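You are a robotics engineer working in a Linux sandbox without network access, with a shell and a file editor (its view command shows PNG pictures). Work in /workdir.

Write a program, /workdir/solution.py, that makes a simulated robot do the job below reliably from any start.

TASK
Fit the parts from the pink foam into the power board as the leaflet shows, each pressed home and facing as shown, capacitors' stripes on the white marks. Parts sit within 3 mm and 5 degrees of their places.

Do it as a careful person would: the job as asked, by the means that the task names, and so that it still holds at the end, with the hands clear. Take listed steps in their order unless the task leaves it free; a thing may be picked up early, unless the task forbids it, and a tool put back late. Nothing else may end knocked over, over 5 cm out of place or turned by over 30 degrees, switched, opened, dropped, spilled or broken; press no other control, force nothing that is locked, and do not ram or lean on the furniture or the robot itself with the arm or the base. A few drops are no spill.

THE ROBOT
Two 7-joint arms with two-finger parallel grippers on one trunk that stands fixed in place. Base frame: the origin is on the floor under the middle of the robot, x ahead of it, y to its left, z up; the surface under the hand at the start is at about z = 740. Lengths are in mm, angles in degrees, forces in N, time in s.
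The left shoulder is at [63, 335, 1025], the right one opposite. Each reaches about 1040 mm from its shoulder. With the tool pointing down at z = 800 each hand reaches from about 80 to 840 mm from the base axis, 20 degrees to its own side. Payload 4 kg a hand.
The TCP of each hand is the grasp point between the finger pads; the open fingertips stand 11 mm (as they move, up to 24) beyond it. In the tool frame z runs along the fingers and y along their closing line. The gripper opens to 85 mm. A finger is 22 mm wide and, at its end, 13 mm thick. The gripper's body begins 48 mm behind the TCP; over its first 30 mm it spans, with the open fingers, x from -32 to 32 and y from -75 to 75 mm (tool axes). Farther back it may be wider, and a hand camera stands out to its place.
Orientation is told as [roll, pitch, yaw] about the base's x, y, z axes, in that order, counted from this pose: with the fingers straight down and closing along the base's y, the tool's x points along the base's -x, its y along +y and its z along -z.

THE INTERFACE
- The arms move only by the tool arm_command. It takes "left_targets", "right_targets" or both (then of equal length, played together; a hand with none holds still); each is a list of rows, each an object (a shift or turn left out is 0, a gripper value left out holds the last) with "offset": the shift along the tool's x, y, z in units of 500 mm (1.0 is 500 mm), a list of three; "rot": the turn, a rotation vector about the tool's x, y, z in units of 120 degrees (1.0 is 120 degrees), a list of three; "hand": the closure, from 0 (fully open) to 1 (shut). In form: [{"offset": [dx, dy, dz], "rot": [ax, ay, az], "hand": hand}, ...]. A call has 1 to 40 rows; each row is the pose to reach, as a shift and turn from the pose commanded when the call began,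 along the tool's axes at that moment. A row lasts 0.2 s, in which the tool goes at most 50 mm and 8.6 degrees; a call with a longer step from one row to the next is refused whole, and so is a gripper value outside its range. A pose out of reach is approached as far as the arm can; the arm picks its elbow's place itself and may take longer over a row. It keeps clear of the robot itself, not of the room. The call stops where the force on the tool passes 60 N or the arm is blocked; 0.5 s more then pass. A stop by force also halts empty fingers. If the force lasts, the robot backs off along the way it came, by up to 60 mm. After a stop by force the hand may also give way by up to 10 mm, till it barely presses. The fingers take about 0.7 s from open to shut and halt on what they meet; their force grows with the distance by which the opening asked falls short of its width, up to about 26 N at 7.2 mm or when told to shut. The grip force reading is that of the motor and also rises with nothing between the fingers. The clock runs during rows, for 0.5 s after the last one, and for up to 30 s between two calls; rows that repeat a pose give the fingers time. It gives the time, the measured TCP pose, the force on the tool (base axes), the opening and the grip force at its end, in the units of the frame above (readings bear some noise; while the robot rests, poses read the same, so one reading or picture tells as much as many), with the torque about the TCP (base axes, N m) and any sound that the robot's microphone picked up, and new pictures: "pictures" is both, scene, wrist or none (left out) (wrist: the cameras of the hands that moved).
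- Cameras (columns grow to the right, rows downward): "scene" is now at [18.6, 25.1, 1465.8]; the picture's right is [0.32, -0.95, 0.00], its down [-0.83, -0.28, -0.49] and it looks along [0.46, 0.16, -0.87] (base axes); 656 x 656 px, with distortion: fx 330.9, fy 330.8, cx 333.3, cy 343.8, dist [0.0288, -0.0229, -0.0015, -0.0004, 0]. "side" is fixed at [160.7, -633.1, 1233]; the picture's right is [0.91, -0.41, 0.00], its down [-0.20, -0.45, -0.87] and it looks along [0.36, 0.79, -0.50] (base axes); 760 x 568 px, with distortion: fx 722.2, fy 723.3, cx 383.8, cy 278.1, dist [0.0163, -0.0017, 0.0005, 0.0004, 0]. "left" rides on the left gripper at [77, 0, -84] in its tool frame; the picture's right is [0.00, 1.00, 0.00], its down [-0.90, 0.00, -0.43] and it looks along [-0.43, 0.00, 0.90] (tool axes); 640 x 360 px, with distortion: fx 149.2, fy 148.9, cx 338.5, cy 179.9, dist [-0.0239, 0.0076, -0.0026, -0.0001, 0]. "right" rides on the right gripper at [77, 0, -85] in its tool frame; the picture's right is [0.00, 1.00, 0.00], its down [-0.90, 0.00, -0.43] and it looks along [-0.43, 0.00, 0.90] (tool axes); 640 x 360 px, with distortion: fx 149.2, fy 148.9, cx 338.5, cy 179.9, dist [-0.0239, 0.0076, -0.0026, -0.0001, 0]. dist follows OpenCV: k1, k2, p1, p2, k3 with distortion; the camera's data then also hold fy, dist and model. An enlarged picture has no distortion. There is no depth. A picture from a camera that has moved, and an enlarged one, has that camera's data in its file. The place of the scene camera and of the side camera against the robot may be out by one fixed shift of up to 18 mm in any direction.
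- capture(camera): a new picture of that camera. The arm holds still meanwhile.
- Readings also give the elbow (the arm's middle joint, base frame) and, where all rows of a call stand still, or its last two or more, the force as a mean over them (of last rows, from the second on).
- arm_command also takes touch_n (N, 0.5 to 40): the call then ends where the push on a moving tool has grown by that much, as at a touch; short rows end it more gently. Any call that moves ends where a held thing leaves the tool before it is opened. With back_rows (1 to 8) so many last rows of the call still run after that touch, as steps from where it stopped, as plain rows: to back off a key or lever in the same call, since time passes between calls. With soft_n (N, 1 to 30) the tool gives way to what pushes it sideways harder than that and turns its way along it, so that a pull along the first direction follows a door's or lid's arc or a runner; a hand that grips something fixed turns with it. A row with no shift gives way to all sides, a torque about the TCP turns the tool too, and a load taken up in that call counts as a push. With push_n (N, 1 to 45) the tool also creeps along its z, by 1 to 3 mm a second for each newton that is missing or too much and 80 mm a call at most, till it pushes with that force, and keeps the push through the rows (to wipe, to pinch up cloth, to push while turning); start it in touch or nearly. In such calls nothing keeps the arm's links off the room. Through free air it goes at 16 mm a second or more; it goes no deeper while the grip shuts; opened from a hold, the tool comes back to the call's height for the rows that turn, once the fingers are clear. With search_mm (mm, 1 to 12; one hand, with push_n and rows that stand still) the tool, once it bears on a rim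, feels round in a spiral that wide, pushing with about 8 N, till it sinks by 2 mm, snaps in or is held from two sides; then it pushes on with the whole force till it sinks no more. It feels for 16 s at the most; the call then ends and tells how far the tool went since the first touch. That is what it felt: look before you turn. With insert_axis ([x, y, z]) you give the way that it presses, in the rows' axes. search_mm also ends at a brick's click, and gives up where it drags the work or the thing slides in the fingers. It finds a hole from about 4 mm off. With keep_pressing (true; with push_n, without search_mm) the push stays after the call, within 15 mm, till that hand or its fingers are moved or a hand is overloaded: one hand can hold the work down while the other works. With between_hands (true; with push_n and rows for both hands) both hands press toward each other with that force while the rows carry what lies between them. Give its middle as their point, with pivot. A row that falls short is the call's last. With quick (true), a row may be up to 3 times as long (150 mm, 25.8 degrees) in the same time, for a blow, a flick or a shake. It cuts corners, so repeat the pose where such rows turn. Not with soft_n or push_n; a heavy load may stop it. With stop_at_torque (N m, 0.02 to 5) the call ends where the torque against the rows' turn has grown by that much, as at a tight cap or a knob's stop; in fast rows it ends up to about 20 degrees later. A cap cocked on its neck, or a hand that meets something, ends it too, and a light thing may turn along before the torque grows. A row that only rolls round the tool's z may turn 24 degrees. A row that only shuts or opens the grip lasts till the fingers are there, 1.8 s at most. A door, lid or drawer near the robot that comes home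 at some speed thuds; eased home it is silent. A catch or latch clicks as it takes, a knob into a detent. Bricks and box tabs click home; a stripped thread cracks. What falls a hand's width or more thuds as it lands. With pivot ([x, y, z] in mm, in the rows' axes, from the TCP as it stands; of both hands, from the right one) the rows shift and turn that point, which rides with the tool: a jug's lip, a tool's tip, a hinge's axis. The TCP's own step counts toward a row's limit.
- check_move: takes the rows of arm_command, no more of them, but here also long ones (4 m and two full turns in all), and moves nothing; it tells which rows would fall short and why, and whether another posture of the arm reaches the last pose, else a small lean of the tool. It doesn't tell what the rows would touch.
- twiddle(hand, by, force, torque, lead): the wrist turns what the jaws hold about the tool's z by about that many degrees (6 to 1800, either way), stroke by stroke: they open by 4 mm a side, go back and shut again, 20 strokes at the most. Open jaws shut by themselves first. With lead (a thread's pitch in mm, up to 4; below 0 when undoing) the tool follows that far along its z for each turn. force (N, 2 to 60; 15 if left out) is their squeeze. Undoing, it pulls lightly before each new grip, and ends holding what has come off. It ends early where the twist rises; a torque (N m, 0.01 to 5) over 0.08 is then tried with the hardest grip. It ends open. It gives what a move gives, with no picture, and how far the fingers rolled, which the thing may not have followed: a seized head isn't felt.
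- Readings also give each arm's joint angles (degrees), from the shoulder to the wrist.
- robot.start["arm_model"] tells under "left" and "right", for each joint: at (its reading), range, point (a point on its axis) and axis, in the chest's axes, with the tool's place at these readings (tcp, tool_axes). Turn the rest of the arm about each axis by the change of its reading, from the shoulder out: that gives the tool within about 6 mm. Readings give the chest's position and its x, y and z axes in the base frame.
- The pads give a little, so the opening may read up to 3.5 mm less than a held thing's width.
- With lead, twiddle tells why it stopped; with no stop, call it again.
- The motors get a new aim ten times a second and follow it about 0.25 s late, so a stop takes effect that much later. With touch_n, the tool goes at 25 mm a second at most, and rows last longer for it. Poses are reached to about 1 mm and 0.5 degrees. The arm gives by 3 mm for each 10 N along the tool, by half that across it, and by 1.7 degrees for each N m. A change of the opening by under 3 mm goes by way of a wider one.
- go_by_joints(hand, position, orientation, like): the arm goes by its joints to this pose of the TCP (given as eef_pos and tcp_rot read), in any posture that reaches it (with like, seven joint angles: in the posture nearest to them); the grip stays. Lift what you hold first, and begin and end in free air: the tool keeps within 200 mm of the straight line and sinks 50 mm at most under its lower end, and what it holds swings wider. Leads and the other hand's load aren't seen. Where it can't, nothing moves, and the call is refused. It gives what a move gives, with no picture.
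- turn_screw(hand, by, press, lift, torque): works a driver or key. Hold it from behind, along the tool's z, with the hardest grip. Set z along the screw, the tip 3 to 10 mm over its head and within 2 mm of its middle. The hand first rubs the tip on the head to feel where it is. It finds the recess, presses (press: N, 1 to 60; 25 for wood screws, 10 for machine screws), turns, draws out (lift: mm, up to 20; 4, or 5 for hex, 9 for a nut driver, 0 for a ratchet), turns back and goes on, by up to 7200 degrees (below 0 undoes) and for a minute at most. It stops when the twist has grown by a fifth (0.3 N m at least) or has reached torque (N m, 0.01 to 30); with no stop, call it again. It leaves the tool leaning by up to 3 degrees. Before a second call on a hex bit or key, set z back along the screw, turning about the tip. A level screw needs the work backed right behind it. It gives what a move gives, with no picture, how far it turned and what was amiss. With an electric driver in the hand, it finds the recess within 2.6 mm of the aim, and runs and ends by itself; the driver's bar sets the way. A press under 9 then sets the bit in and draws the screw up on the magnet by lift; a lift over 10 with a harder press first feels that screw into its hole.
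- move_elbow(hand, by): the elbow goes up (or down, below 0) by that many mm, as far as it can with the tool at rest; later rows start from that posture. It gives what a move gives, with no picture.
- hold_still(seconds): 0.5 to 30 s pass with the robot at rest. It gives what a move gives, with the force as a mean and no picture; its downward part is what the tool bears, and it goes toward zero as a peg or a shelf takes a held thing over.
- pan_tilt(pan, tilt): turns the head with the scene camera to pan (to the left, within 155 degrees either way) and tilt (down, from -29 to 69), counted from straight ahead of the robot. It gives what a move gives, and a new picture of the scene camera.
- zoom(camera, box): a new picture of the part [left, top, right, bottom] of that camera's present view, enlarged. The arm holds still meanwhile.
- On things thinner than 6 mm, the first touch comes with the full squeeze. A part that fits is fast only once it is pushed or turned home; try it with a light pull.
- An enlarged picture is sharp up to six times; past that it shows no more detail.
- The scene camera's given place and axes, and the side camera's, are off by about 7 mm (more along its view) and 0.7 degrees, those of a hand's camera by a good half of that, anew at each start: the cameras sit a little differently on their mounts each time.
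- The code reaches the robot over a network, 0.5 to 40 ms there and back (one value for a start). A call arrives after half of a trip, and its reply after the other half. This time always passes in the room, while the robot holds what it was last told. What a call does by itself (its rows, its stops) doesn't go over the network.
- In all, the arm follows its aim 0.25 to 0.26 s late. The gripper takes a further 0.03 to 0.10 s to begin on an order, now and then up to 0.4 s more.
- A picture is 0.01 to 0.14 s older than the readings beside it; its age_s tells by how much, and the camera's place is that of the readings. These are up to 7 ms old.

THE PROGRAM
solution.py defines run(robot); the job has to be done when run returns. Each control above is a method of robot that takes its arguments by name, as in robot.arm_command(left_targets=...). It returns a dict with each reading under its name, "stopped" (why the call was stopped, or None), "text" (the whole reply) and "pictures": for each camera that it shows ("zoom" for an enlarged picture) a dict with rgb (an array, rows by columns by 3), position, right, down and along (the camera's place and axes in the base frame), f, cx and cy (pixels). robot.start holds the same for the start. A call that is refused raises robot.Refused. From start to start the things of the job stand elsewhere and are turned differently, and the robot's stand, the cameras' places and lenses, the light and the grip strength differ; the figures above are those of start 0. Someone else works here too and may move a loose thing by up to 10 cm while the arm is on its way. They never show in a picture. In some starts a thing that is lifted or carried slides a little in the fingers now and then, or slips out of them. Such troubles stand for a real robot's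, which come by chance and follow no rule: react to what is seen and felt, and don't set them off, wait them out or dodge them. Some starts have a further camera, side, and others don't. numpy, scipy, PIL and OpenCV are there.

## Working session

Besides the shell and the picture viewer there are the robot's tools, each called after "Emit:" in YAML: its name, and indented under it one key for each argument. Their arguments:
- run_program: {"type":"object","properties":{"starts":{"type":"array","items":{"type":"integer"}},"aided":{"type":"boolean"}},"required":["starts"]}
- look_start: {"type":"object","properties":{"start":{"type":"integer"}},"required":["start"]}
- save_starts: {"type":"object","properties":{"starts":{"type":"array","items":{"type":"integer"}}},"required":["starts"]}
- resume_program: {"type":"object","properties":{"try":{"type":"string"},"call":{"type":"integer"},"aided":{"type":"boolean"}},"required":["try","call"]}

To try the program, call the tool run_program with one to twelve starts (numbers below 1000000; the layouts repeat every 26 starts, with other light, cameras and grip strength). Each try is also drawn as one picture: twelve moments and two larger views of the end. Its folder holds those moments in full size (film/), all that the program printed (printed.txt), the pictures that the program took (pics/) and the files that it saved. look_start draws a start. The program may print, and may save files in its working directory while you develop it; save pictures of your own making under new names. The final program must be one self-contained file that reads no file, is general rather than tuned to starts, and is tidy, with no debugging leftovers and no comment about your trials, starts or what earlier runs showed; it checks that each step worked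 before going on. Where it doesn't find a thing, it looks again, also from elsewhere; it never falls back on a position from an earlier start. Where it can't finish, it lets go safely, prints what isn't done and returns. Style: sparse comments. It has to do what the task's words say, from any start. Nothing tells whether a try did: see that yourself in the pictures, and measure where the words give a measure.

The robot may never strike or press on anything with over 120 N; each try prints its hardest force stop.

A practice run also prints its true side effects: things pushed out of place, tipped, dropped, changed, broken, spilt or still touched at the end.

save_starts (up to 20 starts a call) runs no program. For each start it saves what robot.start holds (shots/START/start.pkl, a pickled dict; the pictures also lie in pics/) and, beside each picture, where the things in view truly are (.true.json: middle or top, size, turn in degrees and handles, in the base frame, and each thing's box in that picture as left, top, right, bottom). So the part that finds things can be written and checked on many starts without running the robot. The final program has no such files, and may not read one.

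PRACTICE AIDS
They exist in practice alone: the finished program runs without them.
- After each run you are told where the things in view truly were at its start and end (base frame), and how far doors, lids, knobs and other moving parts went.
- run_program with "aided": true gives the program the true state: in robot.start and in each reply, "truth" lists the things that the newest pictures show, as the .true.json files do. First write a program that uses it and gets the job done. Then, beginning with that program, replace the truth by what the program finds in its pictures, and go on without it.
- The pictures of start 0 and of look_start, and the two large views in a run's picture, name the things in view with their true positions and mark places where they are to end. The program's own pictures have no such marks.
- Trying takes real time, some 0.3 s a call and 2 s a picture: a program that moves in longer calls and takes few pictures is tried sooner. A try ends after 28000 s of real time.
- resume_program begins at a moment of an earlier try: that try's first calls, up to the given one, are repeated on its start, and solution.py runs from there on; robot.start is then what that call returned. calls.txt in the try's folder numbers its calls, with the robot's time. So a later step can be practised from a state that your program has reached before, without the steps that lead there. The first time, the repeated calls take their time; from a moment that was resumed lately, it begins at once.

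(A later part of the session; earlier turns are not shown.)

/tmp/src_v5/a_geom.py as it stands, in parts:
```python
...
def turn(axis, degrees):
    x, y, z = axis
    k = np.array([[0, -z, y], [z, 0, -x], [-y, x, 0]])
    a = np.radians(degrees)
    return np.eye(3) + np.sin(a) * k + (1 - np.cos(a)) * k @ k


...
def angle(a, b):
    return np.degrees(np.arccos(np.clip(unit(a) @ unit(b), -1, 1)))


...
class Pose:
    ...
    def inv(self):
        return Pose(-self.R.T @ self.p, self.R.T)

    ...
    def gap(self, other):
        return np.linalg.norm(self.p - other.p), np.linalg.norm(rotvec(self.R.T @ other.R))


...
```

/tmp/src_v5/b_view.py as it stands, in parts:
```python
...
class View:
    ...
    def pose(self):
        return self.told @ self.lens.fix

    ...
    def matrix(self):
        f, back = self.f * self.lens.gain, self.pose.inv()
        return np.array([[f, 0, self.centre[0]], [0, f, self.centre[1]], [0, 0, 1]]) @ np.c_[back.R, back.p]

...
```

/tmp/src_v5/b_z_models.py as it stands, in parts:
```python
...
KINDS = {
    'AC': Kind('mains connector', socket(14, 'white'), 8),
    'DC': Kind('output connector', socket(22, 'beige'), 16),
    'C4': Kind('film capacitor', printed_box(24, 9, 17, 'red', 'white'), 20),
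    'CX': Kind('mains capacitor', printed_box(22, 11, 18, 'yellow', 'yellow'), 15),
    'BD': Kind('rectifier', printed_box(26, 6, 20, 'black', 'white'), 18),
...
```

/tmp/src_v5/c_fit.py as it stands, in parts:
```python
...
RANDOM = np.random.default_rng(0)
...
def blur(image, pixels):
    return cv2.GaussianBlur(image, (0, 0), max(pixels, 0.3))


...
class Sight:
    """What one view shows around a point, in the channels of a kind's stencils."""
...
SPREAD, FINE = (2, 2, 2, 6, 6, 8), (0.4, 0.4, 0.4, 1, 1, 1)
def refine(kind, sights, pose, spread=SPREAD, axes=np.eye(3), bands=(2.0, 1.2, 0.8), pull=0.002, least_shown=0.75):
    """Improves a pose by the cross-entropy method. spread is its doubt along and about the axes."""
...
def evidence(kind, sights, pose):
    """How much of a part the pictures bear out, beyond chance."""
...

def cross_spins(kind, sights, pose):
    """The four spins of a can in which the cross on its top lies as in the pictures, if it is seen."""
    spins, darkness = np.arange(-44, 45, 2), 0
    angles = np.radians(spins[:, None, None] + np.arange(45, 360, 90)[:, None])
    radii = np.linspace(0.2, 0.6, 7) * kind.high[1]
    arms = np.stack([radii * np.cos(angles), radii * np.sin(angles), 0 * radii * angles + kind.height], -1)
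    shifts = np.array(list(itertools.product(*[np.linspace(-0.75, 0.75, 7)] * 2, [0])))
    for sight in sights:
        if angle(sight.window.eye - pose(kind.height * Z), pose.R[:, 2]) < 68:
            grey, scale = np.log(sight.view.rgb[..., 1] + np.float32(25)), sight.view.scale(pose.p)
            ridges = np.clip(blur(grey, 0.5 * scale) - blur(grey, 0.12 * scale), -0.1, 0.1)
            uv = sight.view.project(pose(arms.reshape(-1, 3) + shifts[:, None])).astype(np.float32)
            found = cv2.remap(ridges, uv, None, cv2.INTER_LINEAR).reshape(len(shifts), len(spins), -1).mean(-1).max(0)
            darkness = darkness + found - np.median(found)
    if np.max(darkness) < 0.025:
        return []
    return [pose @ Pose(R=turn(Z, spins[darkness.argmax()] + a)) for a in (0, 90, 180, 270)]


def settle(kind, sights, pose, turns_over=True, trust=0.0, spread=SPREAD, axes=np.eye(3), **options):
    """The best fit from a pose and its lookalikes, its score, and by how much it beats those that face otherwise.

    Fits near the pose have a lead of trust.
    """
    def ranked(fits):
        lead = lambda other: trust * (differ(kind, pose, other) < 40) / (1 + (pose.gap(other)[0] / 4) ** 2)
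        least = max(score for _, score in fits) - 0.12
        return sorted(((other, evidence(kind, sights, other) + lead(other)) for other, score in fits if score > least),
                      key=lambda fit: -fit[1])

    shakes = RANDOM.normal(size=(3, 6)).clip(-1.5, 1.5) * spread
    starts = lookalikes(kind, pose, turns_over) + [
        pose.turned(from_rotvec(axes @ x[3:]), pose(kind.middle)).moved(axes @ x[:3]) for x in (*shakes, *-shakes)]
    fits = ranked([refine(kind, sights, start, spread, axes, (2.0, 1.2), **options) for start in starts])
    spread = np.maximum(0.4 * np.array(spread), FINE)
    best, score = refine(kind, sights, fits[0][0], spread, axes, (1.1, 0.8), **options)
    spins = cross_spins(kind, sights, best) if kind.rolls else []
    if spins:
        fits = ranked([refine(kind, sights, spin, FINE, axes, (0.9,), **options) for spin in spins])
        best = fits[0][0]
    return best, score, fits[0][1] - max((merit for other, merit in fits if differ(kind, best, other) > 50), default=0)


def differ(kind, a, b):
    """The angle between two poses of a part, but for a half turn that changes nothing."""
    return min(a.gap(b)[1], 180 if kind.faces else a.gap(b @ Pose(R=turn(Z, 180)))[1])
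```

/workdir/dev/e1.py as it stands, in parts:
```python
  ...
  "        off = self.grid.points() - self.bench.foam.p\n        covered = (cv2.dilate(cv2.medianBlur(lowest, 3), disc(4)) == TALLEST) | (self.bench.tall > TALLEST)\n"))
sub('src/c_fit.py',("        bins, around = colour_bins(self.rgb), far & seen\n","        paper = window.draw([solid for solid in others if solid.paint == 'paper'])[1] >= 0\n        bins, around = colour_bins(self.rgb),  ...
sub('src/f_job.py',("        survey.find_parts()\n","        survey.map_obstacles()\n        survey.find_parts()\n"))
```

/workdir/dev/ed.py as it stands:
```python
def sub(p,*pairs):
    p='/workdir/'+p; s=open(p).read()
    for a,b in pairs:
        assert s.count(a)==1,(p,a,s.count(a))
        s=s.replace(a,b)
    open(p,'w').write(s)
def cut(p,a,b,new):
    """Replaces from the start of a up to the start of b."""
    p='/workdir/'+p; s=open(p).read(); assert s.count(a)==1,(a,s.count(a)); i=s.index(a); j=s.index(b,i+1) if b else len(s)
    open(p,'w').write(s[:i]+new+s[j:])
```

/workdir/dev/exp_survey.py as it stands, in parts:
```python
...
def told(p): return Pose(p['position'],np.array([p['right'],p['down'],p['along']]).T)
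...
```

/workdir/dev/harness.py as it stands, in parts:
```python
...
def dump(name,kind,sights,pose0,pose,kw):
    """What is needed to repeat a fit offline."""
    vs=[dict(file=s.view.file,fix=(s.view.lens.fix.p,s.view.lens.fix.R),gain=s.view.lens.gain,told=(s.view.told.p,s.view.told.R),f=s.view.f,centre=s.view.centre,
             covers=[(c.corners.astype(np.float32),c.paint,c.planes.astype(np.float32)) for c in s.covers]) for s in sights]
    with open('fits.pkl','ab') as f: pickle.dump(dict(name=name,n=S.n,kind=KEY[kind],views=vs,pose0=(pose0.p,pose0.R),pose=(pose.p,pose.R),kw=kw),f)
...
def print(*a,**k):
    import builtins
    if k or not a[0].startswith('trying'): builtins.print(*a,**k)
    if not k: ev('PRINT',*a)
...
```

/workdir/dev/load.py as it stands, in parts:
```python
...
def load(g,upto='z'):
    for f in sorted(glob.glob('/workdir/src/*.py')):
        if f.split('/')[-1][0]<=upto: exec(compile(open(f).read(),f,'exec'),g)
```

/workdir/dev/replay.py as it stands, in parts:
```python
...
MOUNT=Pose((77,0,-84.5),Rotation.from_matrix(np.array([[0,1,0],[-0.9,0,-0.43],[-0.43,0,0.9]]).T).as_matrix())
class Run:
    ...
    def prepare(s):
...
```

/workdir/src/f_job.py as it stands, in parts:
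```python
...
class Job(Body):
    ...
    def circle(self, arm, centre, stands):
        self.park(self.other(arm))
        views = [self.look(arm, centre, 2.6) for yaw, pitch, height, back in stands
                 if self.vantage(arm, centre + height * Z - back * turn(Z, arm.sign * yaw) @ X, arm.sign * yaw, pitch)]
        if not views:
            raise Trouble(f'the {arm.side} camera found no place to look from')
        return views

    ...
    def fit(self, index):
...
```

View /workdir/pics/t.png

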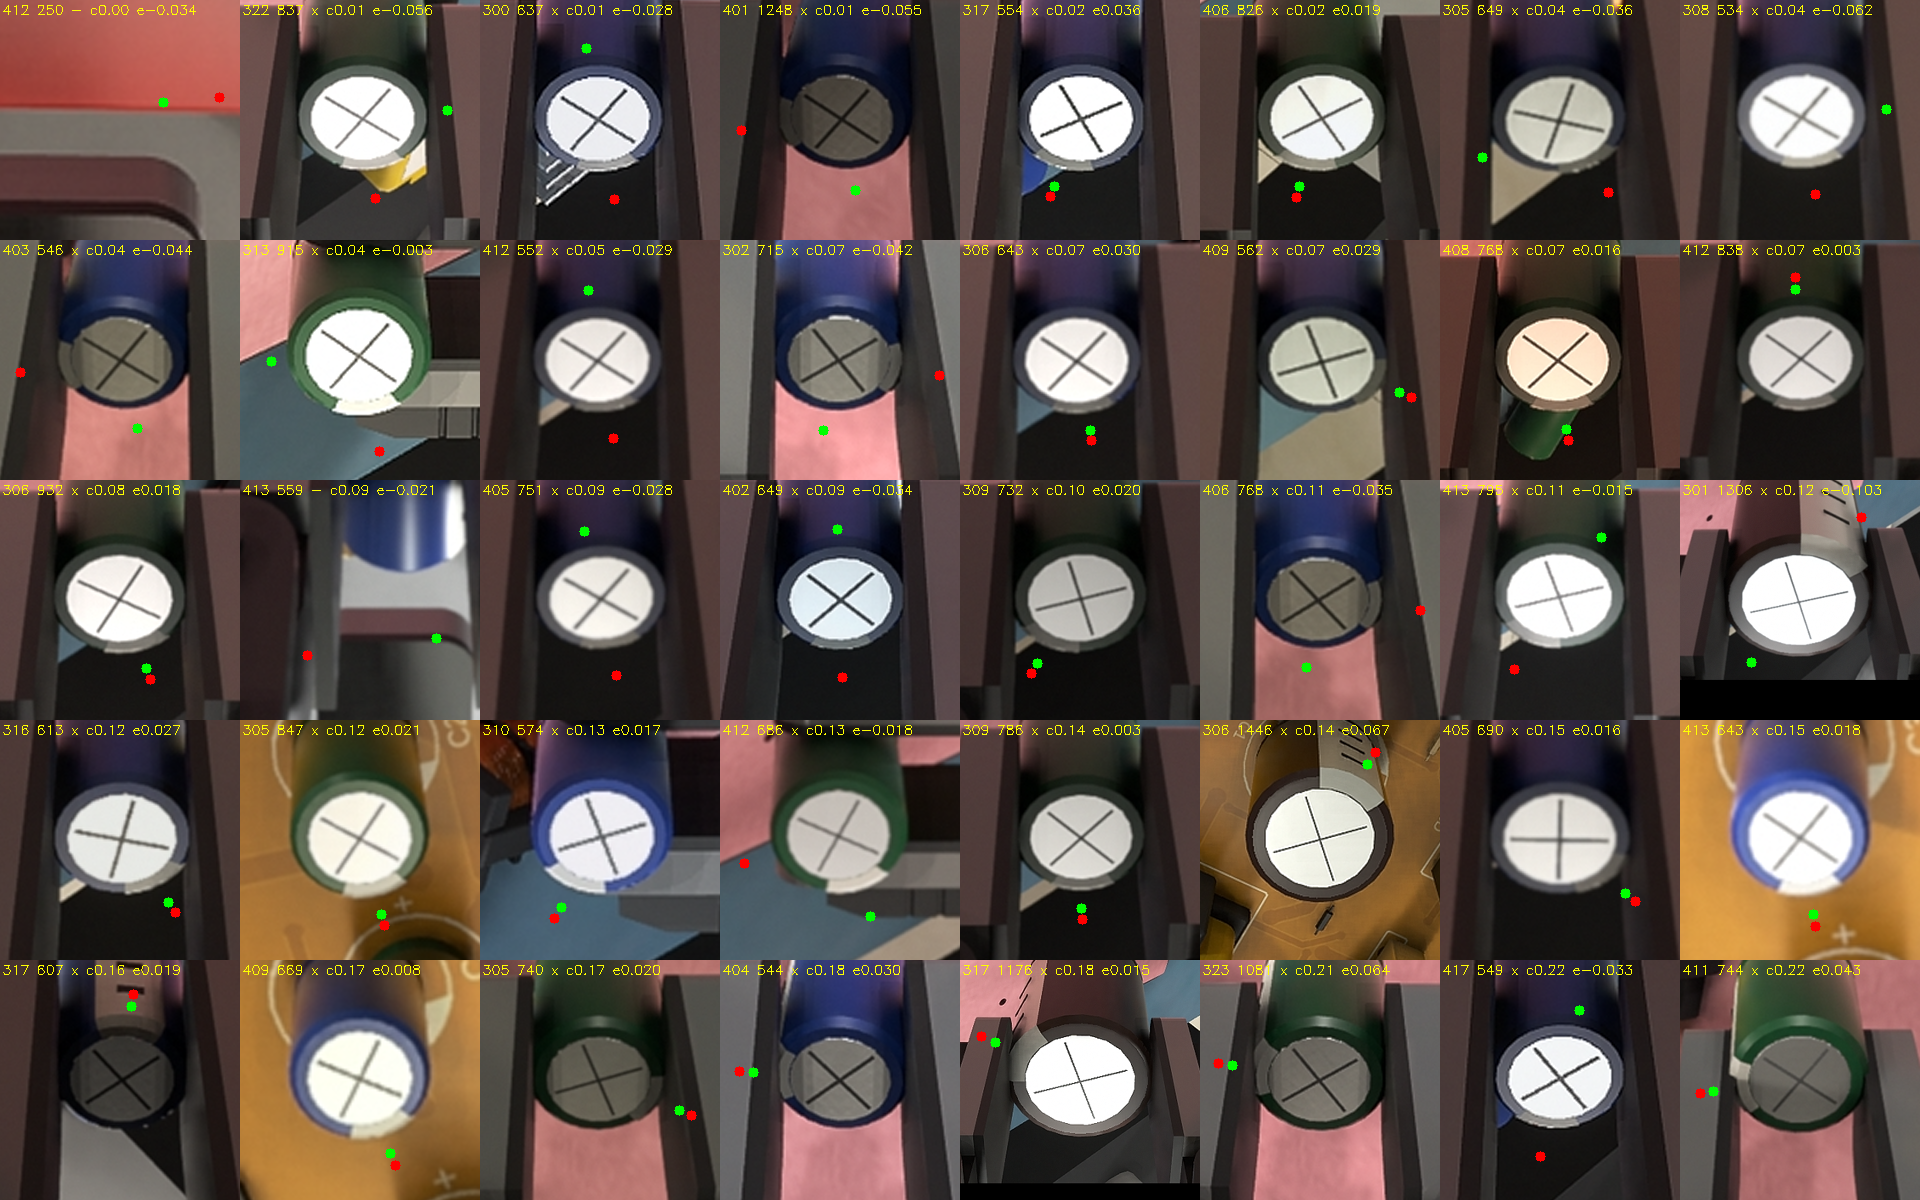

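```bash
cd /workdir && cat > /tmp/e2.py <<'E'
from ed import *
cut('src/c_fit.py','def cross_spins(','def settle(','''def cross_spins(kind, sights, pose):
    """The four spins of a can in which the cross on its top lies as in the pictures, if it is seen.

    With each, how much lighter the rim around the cross is where the stripe would run over it.
    """
    def spokes(angles, inner, outer):
        angles, radii = np.radians(angles)[..., None], np.linspace(inner, outer, 7) * kind.high[1]
        return np.stack([radii * np.cos(angles), radii * np.sin(angles), 0 * radii * angles + kind.height], -1)

    def sample(image, view, points):
        return cv2.remap(image, view.project(pose(points)).astype(np.float32), None, cv2.INTER_LINEAR)

    spins, darkness, rims = np.arange(-44, 45, 2), 0, []
    arms = spokes(spins[:, None] + np.arange(45, 360, 90), 0.2, 0.6).reshape(-1, 3)
    shifts = np.array(list(itertools.product(*[np.linspace(-0.75, 0.75, 7)] * 2, [0])))
    for view in (sight.view for sight in sights):
        if angle(view.pose.p - pose(kind.height * Z), pose.R[:, 2]) < 68:
            grey, scale = np.log(view.rgb[..., 1] + np.float32(25)), view.scale(pose.p)
            ridges = np.clip(blur(grey, 0.5 * scale) - blur(grey, 0.12 * scale), -0.1, 0.1)
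            found = sample(ridges, view, arms + shifts[:, None]).reshape(len(shifts), len(spins), -1).mean(-1)
            darkness = darkness + found.max(0) - np.median(found.max(0))
            rim = sample(view.rgb, view, spokes(np.arange(180, 540), 0.82, 0.92) + shifts[found.max(1).argmax()])
            rims.append(np.log(np.median(rim.min(-1), 1) + 25))
    if np.max(darkness) < 0.025:
        return []
    rim = np.mean(rims, 0)
    return [(pose @ Pose(R=turn(Z, a)), np.median(rim[np.arange(a - 20, a + 21) % 360]) - np.median(rim))
            for a in spins[darkness.argmax()] + np.arange(0, 360, 90)]


''')
E
dev/py /tmp/e2.py; cat > dev/cans2.py <<'E'
from replay import *
import pickle,types
res=[x for x in pickle.load(open('/tmp/cans.pkl','rb')) if x['cross']]
class V:
    def __init__(s,run,n,M,eye): s.rgb=cv2.imread('/workdir/runs/%s/pics/%03d_zoom.png'%(run,n))[...,::-1].copy(); s.matrix,s.pose=M,Pose(eye); s.f=np.linalg.norm(np.cross(M[0,:3],M[2,:3]))
    project=View.project
    def scale(s,p): return s.f/(s.matrix[2,:3]@p+s.matrix[2,3])
for x in res:
    kind=KINDS[x['key']]; x['V']=[V(x['run'],*v) for v in x['views']]; x['ev']=np.array(x['ev'])
    base=Pose(*x['poses'][int(np.argmax(x['ev']))])
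    got=cross_spins(kind,[types.SimpleNamespace(view=v) for v in x['V']],base)
    x['cue']=np.array([min(got,key=lambda g:g[0].gap(Pose(*p))[1])[1] if got else 0 for p in x['poses']])
    k=x['cue'].argmax(); x['cm']=x['cue'][k]-np.delete(x['cue'],k).max(); x['em']=x['ev'][k]-np.delete(x['ev'],k).max()
np.set_printoptions(precision=3)
for where in ('hand','board'):
  for key in ('C1','C2','C3'):
    xs=[x for x in res if x['where']==where and x['key']==key]
    print(where,key,len(xs),'cue margin',np.percentile([x['cm'] for x in xs],(0,5,25,50)),'evidence margin',np.percentile([x['em'] for x in xs],(0,5,25,50)),'rival cue',np.percentile([np.sort(x['cue'])[-2] for x in xs],(50,95,100)))
pickle.dump([{k:v for k,v in x.items() if k!='V'} for x in res],open('/tmp/cans2.pkl','wb'))
bad=sorted([x for x in res if x['em']<0],key=lambda x:x['cm']); print(len(bad)); tiles=[]
for x in bad[:48]:
    kind=KINDS[x['key']]; p=Pose(*x['poses'][0]); v=min(x['V'],key=lambda v:angle(v.pose.p-p(kind.height*Z),p.R[:,2]))
    c=v.project(p(kind.height*Z)); rr=np.linalg.norm(v.project(p([(kind.high[1],0,kind.height),(0,kind.high[1],kind.height)]))-c,axis=1).max(); s=70/rr
    t=cv2.warpAffine(v.rgb[...,::-1],np.array([[s,0,120-s*c[0]],[0,s,120-s*c[1]]]),(240,240),flags=cv2.INTER_CUBIC)
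    for k,col,rad in ((x['cue'].argmax(),(0,255,0),1.25),(x['ev'].argmax(),(0,0,255),1.45)):
        uv=(v.project(Pose(*x['poses'][k])((-rad*kind.high[1],0,kind.height)))-c)*s+120; cv2.circle(t,tuple(int(a) for a in uv),5,col,-1)
    cv2.putText(t,'%s %d c%.2f e%.3f'%(x['run'][-3:],x['n'],x['cue'].max()-x['cue'][x['ev'].argmax()],x['em']),(2,14),0,.45,(0,255,255),1); tiles.append(t)
while len(tiles)%8: tiles.append(tiles[0]*0)
cv2.imwrite('/workdir/pics/t.png',np.vstack([np.hstack(tiles[k:k+8]) for k in range(0,len(tiles),8)]))
E
dev/py cans2.py
```

```text
hand C1 85 cue margin [0.017 0.179 0.925 1.253] evidence margin [-0.103 -0.013  0.032  0.055] rival cue [0.051 0.294 0.389]
hand C2 273 cue margin [0.008 0.063 0.421 0.84 ] evidence margin [-0.099 -0.043  0.014  0.025] rival cue [0.109 0.917 1.153]
hand C3 183 cue margin [0.    0.064 0.267 0.653] evidence margin [-0.086 -0.044  0.008  0.019] rival cue [0.166 0.901 0.997]
board C1 48 cue margin [0.288 0.373 0.74  1.102] evidence margin [0.014 0.039 0.052 0.061] rival cue [0.055 0.158 0.182]
board C2 141 cue margin [0.379 0.495 0.755 1.021] evidence margin [0.008 0.018 0.029 0.041] rival cue [0.035 0.15  0.201]
board C3 94 cue margin [0.199 0.344 0.564 0.772] evidence margin [-0.     0.007  0.015  0.02 ] rival cue [0.065 0.234 0.329]
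79
```

View /workdir/pics/t.png

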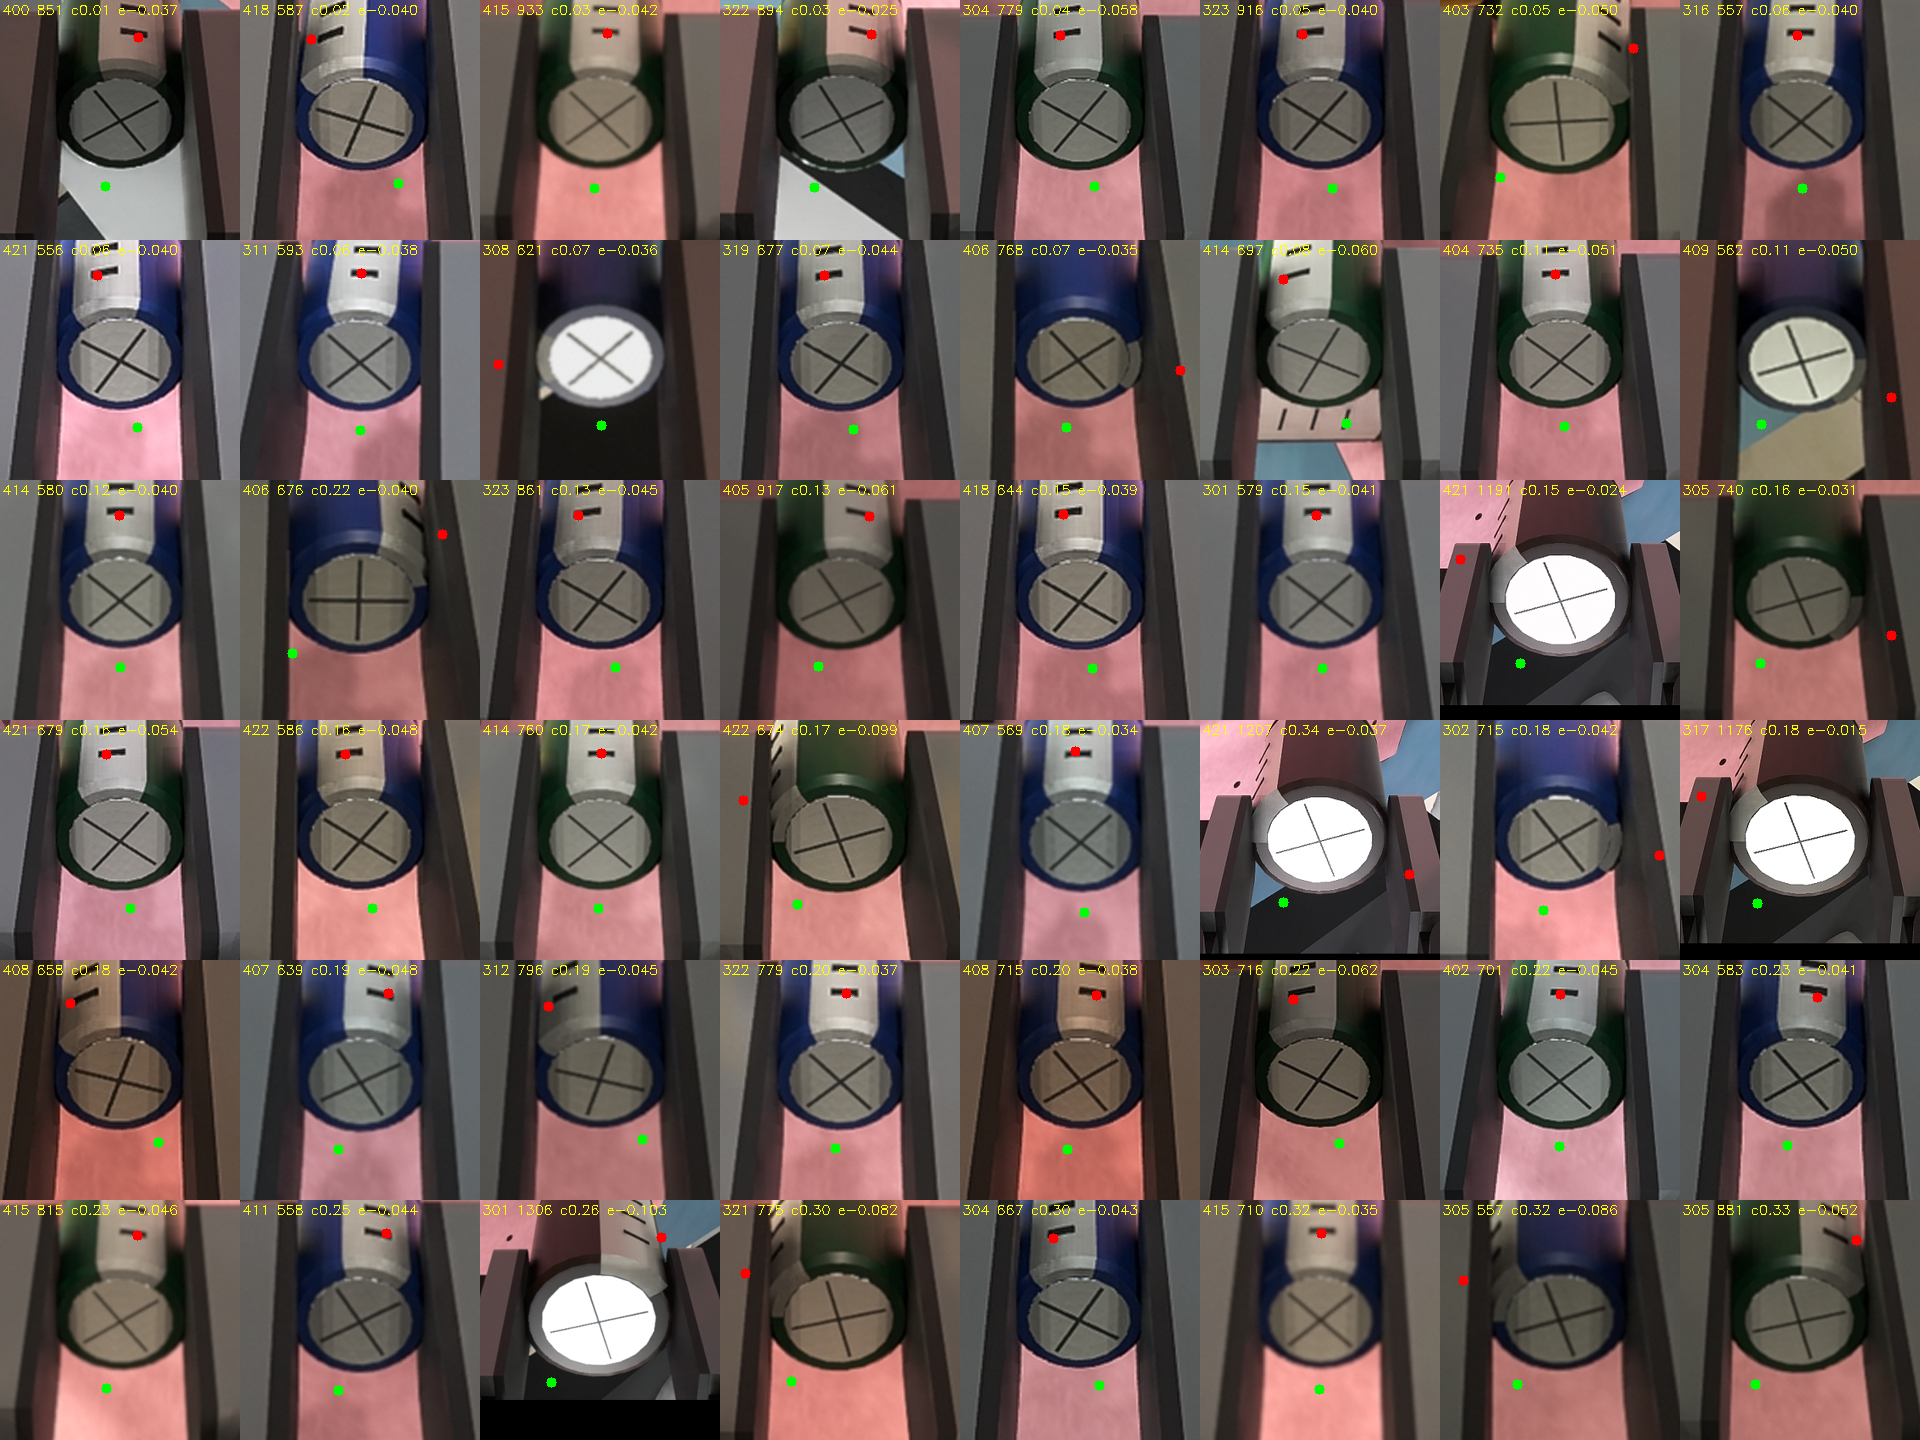

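```bash
cd /workdir && cat > dev/cans3.py <<'E'
from replay import *
import pickle,types
res=[x for x in pickle.load(open('/tmp/cans.pkl','rb')) if x['cross']]
class V:
    def __init__(s,run,n,M,eye): s.rgb=cv2.imread('/workdir/runs/%s/pics/%03d_zoom.png'%(run,n))[...,::-1].copy(); s.matrix,s.pose=M,Pose(eye); s.f=np.linalg.norm(np.cross(M[0,:3],M[2,:3]))
    project=View.project
    def scale(s,p): return s.f/(s.matrix[2,:3]@p+s.matrix[2,3])
DROPS=(0,0.3,0.6,0.9,1.2); RADII=np.arange(0.70,1.0,0.02)
for x in res:
    kind=KINDS[x['key']]; views=[V(x['run'],*v) for v in x['views']]; x['ev']=np.array(x['ev']); k0=int(np.argmax(x['ev'])); pose=Pose(*x['poses'][k0])
    def spokes(angles,radii):
        angles,radii=np.radians(angles)[...,None],radii*kind.high[1]
        return np.stack([radii*np.cos(angles),radii*np.sin(angles),0*radii*angles+kind.height],-1)
    sample=lambda image,view,points: cv2.remap(image,view.project(pose(points)).astype(np.float32),None,cv2.INTER_LINEAR)
    spins=np.arange(-10,11,2); arms=spokes(spins[:,None]+np.arange(45,360,90),np.linspace(.2,.6,7)).reshape(-1,3)
    shifts=np.array(list(itertools.product(*[np.linspace(-0.75,0.75,7)]*2,[0]))); x['rings']=[]
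    for view in views:
        if angle(view.pose.p-pose(kind.height*Z),pose.R[:,2])<68:
            grey,scale=np.log(view.rgb[...,1]+np.float32(25)),view.scale(pose.p)
            ridges=np.clip(blur(grey,0.5*scale)-blur(grey,0.12*scale),-0.1,0.1)
            found=sample(ridges,view,arms+shifts[:,None]).reshape(len(shifts),len(spins),-1).mean(-1); c=shifts[found.max(1).argmax()]
            x['rings'].append([sample(view.rgb,view,spokes(np.arange(180,540,5),RADII)+c-d*Z).min(-1) for d in DROPS])
    x['order']=[(k0+j)%4 for j in range(4)]
pickle.dump(res,open('/tmp/cans3.pkl','wb'))
E
dev/py cans3.py; cat > /tmp/g.py <<'E'
import pickle,numpy as np,itertools
res=[x for x in pickle.load(open('/tmp/cans3.pkl','rb')) if x['rings']]
DROPS=(0,0.3,0.6,0.9,1.2); RADII=np.arange(0.70,1.0,0.02)
def cues(x,d,a,b,red):
    m=(RADII>a-.001)&(RADII<b+.001); rim=np.mean([np.log(red(r[d][:,m],axis=1)+25.) for r in x['rings']],0)
    return np.array([np.median(rim[np.arange(18*j-4,18*j+5)%72]) for j in range(4)])
out=[]
for d,a,b,(name,red) in itertools.product(range(5),(.72,.78,.82),(.84,.88,.92),(('min',np.min),('med',np.median))):
    m=np.array([(lambda c:c[0]-c[1:].max())(cues(x,d,a,b,red)) for x in res]); hand=np.array([x['where']=='hand' for x in res])
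    out.append(((m[hand]<0).sum(),(m[hand]<-.15).sum(),np.percentile(m[hand],(1,5,25)).round(2).tolist(),np.percentile(m[~hand],(0,5,25)).round(2).tolist(),DROPS[d],a,b,name))
for o in sorted(out)[:14]: print(*o)
E
python3 /tmp/g.py
```

```text
19 16 [-0.86, 0.1, 0.59] [-0.57, 0.38, 0.67] 0 0.78 0.84 med
20 16 [-0.91, 0.1, 0.61] [-0.57, 0.38, 0.67] 0.3 0.82 0.84 med
20 16 [-0.91, 0.11, 0.62] [-0.58, 0.37, 0.68] 0.3 0.82 0.84 min
20 16 [-0.9, 0.1, 0.6] [-0.56, 0.38, 0.67] 0.3 0.78 0.88 med
20 16 [-0.89, 0.12, 0.63] [-0.58, 0.4, 0.68] 0.3 0.78 0.84 min
20 16 [-0.84, 0.07, 0.54] [-0.54, 0.37, 0.64] 0 0.72 0.88 med
20 17 [-0.68, 0.13, 0.64] [-0.53, 0.39, 0.68] 0 0.78 0.88 min
21 16 [-0.89, 0.1, 0.64] [-0.58, 0.38, 0.68] 0 0.78 0.84 min
21 17 [-0.91, 0.08, 0.58] [-0.54, 0.38, 0.68] 0.3 0.78 0.92 med
21 17 [-0.9, 0.08, 0.6] [-0.54, 0.36, 0.68] 0.3 0.82 0.88 med
21 18 [-0.77, 0.12, 0.59] [-0.53, 0.33, 0.63] 0 0.72 0.88 min
22 16 [-0.88, 0.09, 0.59] [-0.57, 0.37, 0.68] 0 0.82 0.84 min
22 16 [-0.69, 0.07, 0.55] [-0.53, 0.34, 0.57] 0 0.72 0.84 med
22 17 [-0.68, 0.12, 0.6] [-0.53, 0.39, 0.69] 0 0.82 0.88 min
```

```bash
cd /workdir && sed -i 's/rim = sample(view.rgb, view, spokes(np.arange(180, 540), 0.82, 0.92)/rim = sample(view.rgb, view, spokes(np.arange(180, 540), 0.78, 0.86)/; s/rims.append(np.log(np.median(rim.min(-1), 1) + 25))/rims.append(np.log(rim.min((1, 2)) + 25.0))/' src/c_fit.py && sed -i "s/if x\['em'\]<0\]/if x['em']<0 or x['cm']<0.1]/" dev/cans2.py && dev/py cans2.py
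```

```text
hand C1 85 cue margin [0.008 0.172 0.932 1.272] evidence margin [-0.103 -0.019  0.032  0.055] rival cue [0.047 0.251 0.383]
hand C2 273 cue margin [0.053 0.424 0.717 0.948] evidence margin [-0.018  0.003  0.018  0.03 ] rival cue [0.036 0.22  0.318]
hand C3 183 cue margin [0.045 0.196 0.536 0.8  ] evidence margin [-0.06   0.009  0.017  0.027] rival cue [0.038 0.293 0.383]
board C1 48 cue margin [0.294 0.368 0.72  1.123] evidence margin [0.014 0.039 0.052 0.061] rival cue [0.043 0.163 0.184]
board C2 141 cue margin [0.36  0.482 0.737 0.995] evidence margin [0.008 0.018 0.029 0.041] rival cue [0.031 0.105 0.173]
board C3 94 cue margin [0.209 0.324 0.573 0.908] evidence margin [-0.     0.007  0.015  0.02 ] rival cue [0.029 0.096 0.162]
24
```

View /workdir/pics/t.png

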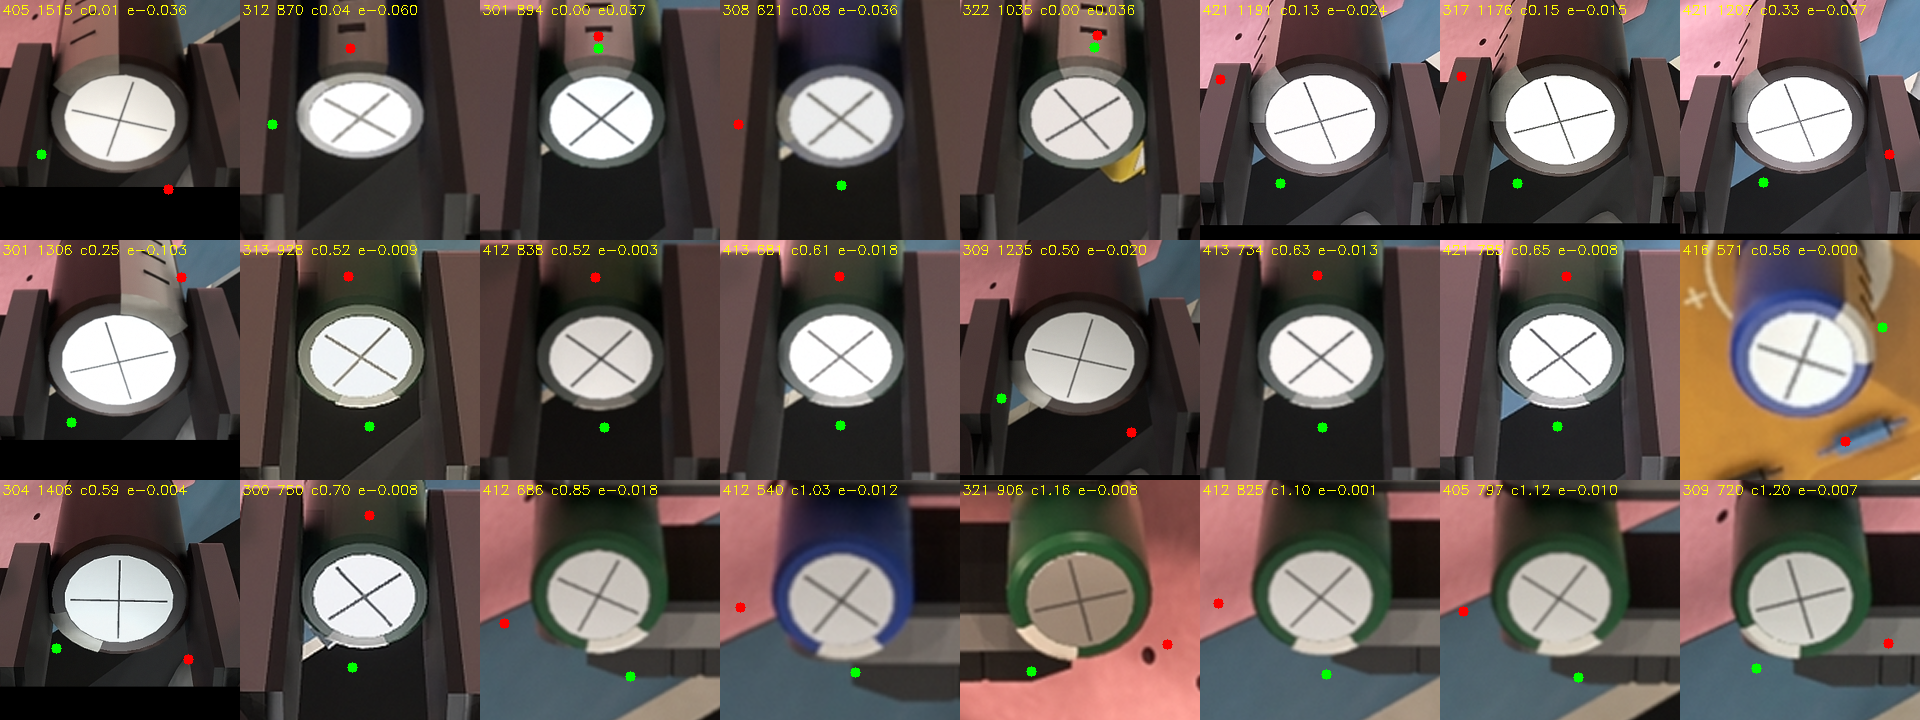

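```bash
cd /workdir && cat > /tmp/g.py <<'E'
import pickle,numpy as np,itertools
res=[x for x in pickle.load(open('/tmp/cans3.pkl','rb')) if x['rings']]
DROPS=(0,0.3,0.6,0.9,1.2); RADII=np.arange(0.70,1.0,0.02)
def cues(x,d,a,b,how):
    m=(RADII>a-.001)&(RADII<b+.001); rim=np.mean([np.log(np.min(r[d][:,m],axis=1)+25.) for r in x['rings']],0)
    f=lambda j,ks:np.median(rim[(18*j+np.array(ks))%72])
    steps=np.array([[f(j,s*np.array([3,4,5]))-f(j,s*np.array([7,8,9])) for s in(1,-1)] for j in range(4)])
    if how=='level': return np.array([f(j,range(-4,5)) for j in range(4)])-np.median(rim)
    if how=='peak': return np.array([f(j,range(-4,5))-max(f(j,[7,8,9]),f(j,[-7,-8,-9])) for j in range(4)])
    return steps.min(1) if how=='min' else steps.mean(1)
# truth: strong level cue, else the evidence; three checked by eye
truth=[]
for x in res:
    c=cues(x,0,.78,.86,'level'); t=int(c.argmax()) if c.max()-c[0]>.45 else 0
    if (x['run'][-3:],x['n']) in (('421',1207),('405',1515)): t=int(cues(x,0,.78,.86,'min').argmax()); print(x['run'],x['n'],cues(x,0,.78,.86,'min').round(2),x['ev'][x['order']].round(3))
    truth.append(t)
hand=np.array([x['where']=='hand' for x in res])
marg=lambda c,t:c[t]-np.delete(c,t).max()
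e=np.array([marg(x['ev'][x['order']],t) for x,t in zip(res,truth)]); print('evidence',(e<0).sum(),np.percentile(e[hand],(0,1,5,25)).round(3),np.percentile(e[~hand],(0,1,5,25)).round(3))
for (d,a,b),how in itertools.product(((0,.78,.86),(1,.78,.86),(0,.78,.84)),('level','peak','min','mean')):
    cs=[cues(x,d,a,b,how) for x in res]; m=np.array([marg(c,t) for c,t in zip(cs,truth)])
    tot=np.array([marg(x['ev'][x['order']]+0.12*c,t) for x,c,t in zip(res,cs,truth)])
    print(d,a,b,how,'cue wrong',(m<0).sum(),np.percentile(m[hand],(0,1,5)).round(2),'sum wrong',(tot<0).sum(),np.percentile(tot[hand],(0,1,5,25)).round(3),np.percentile(tot[~hand],(0,1,5,25)).round(3))
E
python3 /tmp/g.py
```

```text
048_start405 1515 [-0.05 -0.09  0.16 -0.06] [0.234 0.134 0.222 0.199]
050_start421 1207 [-0.15 -0.01  0.09  0.03] [0.278 0.172 0.257 0.242]
evidence 17 [-0.021 -0.012  0.006  0.018] [-0.     0.004  0.011  0.023]
0 0.78 0.86 level cue wrong 7 [-0.24 -0.07  0.28] sum wrong 3 [-0.019  0.029  0.069  0.121] [0.033 0.049 0.075 0.124]
0 0.78 0.86 peak cue wrong 3 [-0.15  0.08  0.26] sum wrong 1 [-0.011  0.028  0.05   0.126] [0.025 0.048 0.077 0.128]
0 0.78 0.86 min cue wrong 2 [-0.14  0.06  0.24] sum wrong 0 [0.001 0.016 0.047 0.124] [0.03  0.05  0.076 0.128]
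0 0.78 0.86 mean cue wrong 1 [-0.2   0.18  0.28] sum wrong 0 [0.018 0.03  0.052 0.125] [0.034 0.053 0.08  0.132]
1 0.78 0.86 level cue wrong 7 [-0.24 -0.08  0.28] sum wrong 3 [-0.02   0.024  0.065  0.122] [0.037 0.046 0.078 0.125]
1 0.78 0.86 peak cue wrong 4 [-0.2   0.07  0.25] sum wrong 1 [-0.011  0.02   0.047  0.124] [0.027 0.051 0.079 0.129]
1 0.78 0.86 min cue wrong 4 [-0.22  0.03  0.25] sum wrong 1 [-0.     0.015  0.047  0.122] [0.034 0.051 0.077 0.128]
1 0.78 0.86 mean cue wrong 1 [-0.17  0.16  0.26] sum wrong 0 [0.01  0.03  0.05  0.124] [0.035 0.055 0.079 0.131]
0 0.78 0.84 level cue wrong 7 [-0.23 -0.07  0.28] sum wrong 1 [-0.018  0.023  0.065  0.121] [0.031 0.051 0.075 0.124]
0 0.78 0.84 peak cue wrong 5 [-0.15  0.08  0.24] sum wrong 1 [-0.011  0.025  0.044  0.124] [0.028 0.05  0.078 0.129]
0 0.78 0.84 min cue wrong 5 [-0.14  0.04  0.23] sum wrong 0 [0.002 0.017 0.043 0.123] [0.034 0.054 0.076 0.127]
0 0.78 0.84 mean cue wrong 1 [-0.14  0.16  0.27] sum wrong 0 [0.018 0.029 0.049 0.123] [0.036 0.055 0.079 0.131]
```

```bash
cd /workdir && cat > /tmp/e3.py <<'E'
from ed import *
sub('src/c_fit.py',
("""    With each, how much lighter the rim around the cross is where the stripe would run over it.
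""","""    With each, the step in lightness where the stripe would cross the rim: unlike its colour, gloss leaves that.
"""),
("""    rim = np.mean(rims, 0)
    return [(pose @ Pose(R=turn(Z, a)), np.median(rim[np.arange(a - 20, a + 21) % 360]) - np.median(rim))
            for a in spins[darkness.argmax()] + np.arange(0, 360, 90)]
""","""    spins, borders = spins[darkness.argmax()] + np.arange(0, 360, 90), np.outer((1, -1), np.arange(15, 26))
    inside, outside = (np.median(np.mean(rims, 0)[(spins[:, None, None] + angles) % 360], 2).mean(1)
                       for angles in (borders, borders + 20 * np.sign(borders)))
    return [(pose @ Pose(R=turn(Z, spin)), step) for spin, step in zip(spins, inside - outside)]
"""),
("""    def ranked(fits):
""","""    def ranked(fits, hints):
"""),
("""        return sorted(((other, evidence(kind, sights, other) + lead(other)) for other, score in fits if score > least),
                      key=lambda fit: -fit[1])
""","""        return sorted(((other, evidence(kind, sights, other) + lead(other) + hint)
                       for (other, score), hint in zip(fits, hints) if score > least), key=lambda fit: -fit[1])
"""),
("""    fits = ranked([refine(kind, sights, start, spread, axes, (2.0, 1.2), **options) for start in starts])
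""","""    fits = ranked([refine(kind, sights, start, spread, axes, (2.0, 1.2), **options) for start in starts],
                  np.zeros(len(starts)))
"""),
("""        fits = ranked([refine(kind, sights, spin, FINE, axes, (0.9,), **options) for spin in spins])
""","""        fits = ranked([refine(kind, sights, spin, FINE, axes, (0.9,), **options) for spin, _ in spins],
                      [0.12 * step for _, step in spins])
"""))
E
dev/py /tmp/e3.py; sed -n '/^def cross_spins/,/^def differ/p' src/c_fit.py; grep -n "settle(" src/*.py | cut -c1-170
cat > dev/cans4.py <<'E'
from replay import *
import pickle
from multiprocessing import Pool
cv2.setNumThreads(1)
res=[x for x in pickle.load(open('/tmp/cans3.pkl','rb')) if x['rings']]
RADII=np.arange(0.70,1.0,0.02)
def truth(x):
    m=(RADII>.779)&(RADII<.861); rim=np.mean([np.log(np.min(r[0][:,m],axis=1)+25.) for r in x['rings']],0)
    f=lambda j,ks:np.median(rim[(18*j+np.array(ks))%72])
    c=np.array([np.mean([f(j,s*np.array([3,4,5]))-f(j,s*np.array([7,8,9])) for s in(1,-1)]) for j in range(4)])
    return Pose(*x['poses'][x['order'][int((x['ev'][x['order']]+.12*c).argmax())]])
def one(name):
    r=Run(name); b=r.prepare(); out=[]
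    for x in [x for x in res if x['run']==name]:
        kind=KINDS[x['key']]; T=truth(x); n=x['n']
        if x['where']=='board':
            v=min((r.view([n],s,60) for s in 'LR'),key=lambda v:np.abs(v.matrix-x['views'][0][1]).max()); s=[Sight(v,kind,T(kind.middle))]
            row=[]
            for a in (0,180):
                P=T@Pose(R=turn(Z,a)); pose,_,margin=settle(kind,s,P,False,0.02,(1,1,1,1,1,3),P.R)
                row.append(not(differ(kind,pose,P)<90 or margin<0.01))
            out.append(('board',x['key'],not row[0],row[1],name,n))
        else:
            hands=[r.view([n+k],'LR'[k]).told@MOUNT.inv() for k in (0,1)]; holder=int(np.argmin([np.linalg.norm(h.p-T(kind.middle)) for h in hands]))
            views=[r.view([n+k],'LR'[k],2*kind.high[1] if k==holder else 60) for k in (0,1)]; views[0].covers=views[1].covers=views[0].covers+views[1].covers
            s=[Sight(v,kind,T(kind.middle)) for v in views]; row=[]
            for a in (0,RANDOM.choice([90,180,270])):
                pose,_,_=settle(kind,s,T@Pose(R=turn(Z,a)),False,0.03,(2,1,2,2,2,10),T.R,least_shown=.4); row.append(differ(kind,pose,T)<10)
            out.append(('hand',x['key'],*row,name,n))
    return out
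if __name__=='__main__':
    names=sorted({x['run'] for x in res if x['run'][:3] in sys.argv[1:]})
    with Pool(2) as p: out=sum(p.map(one,names,1),[])
    for where,key in itertools.product(('hand','board'),('C1','C2','C3')):
        xs=[o for o in out if o[:2]==(where,key)]; print(where,key,len(xs),'right guess kept',sum(o[2] for o in xs),'wrong guess caught',sum(o[3] for o in xs),[o[4][-3:]+'/%d'%o[5] for o in xs if not(o[2] and o[3])][:10])
E
time OMP_NUM_THREADS=1 OPENBLAS_NUM_THREADS=1 dev/py cans4.py 050 048
```

```text
def cross_spins(kind, sights, pose):
    """The four spins of a can in which the cross on its top lies as in the pictures, if it is seen.

    With each, the step in lightness where the stripe would cross the rim: unlike its colour, gloss leaves that.
    """
    def spokes(angles, inner, outer):
        angles, radii = np.radians(angles)[..., None], np.linspace(inner, outer, 7) * kind.high[1]
        return np.stack([radii * np.cos(angles), radii * np.sin(angles), 0 * radii * angles + kind.height], -1)

    def sample(image, view, points):
        return cv2.remap(image, view.project(pose(points)).astype(np.float32), None, cv2.INTER_LINEAR)

    spins, darkness, rims = np.arange(-44, 45, 2), 0, []
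    arms = spokes(spins[:, None] + np.arange(45, 360, 90), 0.2, 0.6).reshape(-1, 3)
    shifts = np.array(list(itertools.product(*[np.linspace(-0.75, 0.75, 7)] * 2, [0])))
    for view in (sight.view for sight in sights):
        if angle(view.pose.p - pose(kind.height * Z), pose.R[:, 2]) < 68:
            grey, scale = np.log(view.rgb[..., 1] + np.float32(25)), view.scale(pose.p)
            ridges = np.clip(blur(grey, 0.5 * scale) - blur(grey, 0.12 * scale), -0.1, 0.1)
            found = sample(ridges, view, arms + shifts[:, None]).reshape(len(shifts), len(spins), -1).mean(-1)
            darkness = darkness + found.max(0) - np.median(found.max(0))
            rim = sample(view.rgb, view, spokes(np.arange(180, 540), 0.78, 0.86) + shifts[found.max(1).argmax()])
            rims.append(np.log(rim.min((1, 2)) + 25.0))
    if np.max(darkness) < 0.025:
        return []
    spins, borders = spins[darkness.argmax()] + np.arange(0, 360, 90), np.outer((1, -1), np.arange(15, 26))
    inside, outside = (np.median(np.mean(rims, 0)[(spins[:, None, None] + angles) % 360], 2).mean(1)
                       for angles in (borders, borders + 20 * np.sign(borders)))
    return [(pose @ Pose(R=turn(Z, spin)), step) for spin, step in zip(spins, inside - outside)]


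def settle(kind, sights, pose, turns_over=True, trust=0.0, spread=SPREAD, axes=np.eye(3), **options):
    """The best fit from a pose and its lookalikes, its score, and by how much it beats those that face otherwise.

    Fits near the pose have a lead of trust.
    """
    def ranked(fits, hints):
        lead = lambda other: trust * (differ(kind, pose, other) < 40) / (1 + (pose.gap(other)[0] / 4) ** 2)
        least = max(score for _, score in fits) - 0.12
        return sorted(((other, evidence(kind, sights, other) + lead(other) + hint)
                       for (other, score), hint in zip(fits, hints) if score > least), key=lambda fit: -fit[1])

    shakes = RANDOM.normal(size=(3, 6)).clip(-1.5, 1.5) * spread
    starts = lookalikes(kind, pose, turns_over) + [
        pose.turned(from_rotvec(axes @ x[3:]), pose(kind.middle)).moved(axes @ x[:3]) for x in (*shakes, *-shakes)]
    fits = ranked([refine(kind, sights, start, spread, axes, (2.0, 1.2), **options) for start in starts],
                  np.zeros(len(starts)))
    spread = np.maximum(0.4 * np.array(spread), FINE)
    best, score = refine(kind, sights, fits[0][0], spread, axes, (1.1, 0.8), **options)
    spins = cross_spins(kind, sights, best) if kind.rolls else []
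    if spins:
        fits = ranked([refine(kind, sights, spin, FINE, axes, (0.9,), **options) for spin, _ in spins],
                      [0.12 * step for _, step in spins])
        best = fits[0][0]
    return best, score, fits[0][1] - max((merit for other, merit in fits if differ(kind, best, other) > 50), default=0)


def differ(kind, a, b):
src/c_fit.py:327:def settle(kind, sights, pose, turns_over=True, trust=0.0, spread=SPREAD, axes=np.eye(3), **options):
src/f_job.py:155:                pose, score, _ = settle(kind, sights, max(guesses, key=lambda guess: guess[1])[0])
src/f_job.py:419:        fit = settle(kind, sights, pose, False, spread=spread, **options)
src/f_job.py:421:            fit = max(fit, settle(kind, sights, pose, True, spread=2 * spread, **options), key=lambda fit: fit[1])
src/f_job.py:556:            pose, _, margin = settle(part.kind, sights, part.pose, False, 0.02, (1, 1, 1, 1, 1, 3), part.pose.R)
hand C1 45 right guess kept 45 wrong guess caught 45 []
hand C2 138 right guess kept 138 wrong guess caught 138 []
hand C3 92 right guess kept 92 wrong guess caught 91 ['418/575']
board C1 26 right guess kept 26 wrong guess caught 26 []
board C2 72 right guess kept 72 wrong guess caught 72 []
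board C3 48 right guess kept 48 wrong guess caught 47 ['408/735']
real	4m26.553s
user	8m42.104s
sys	0m1.961s
```

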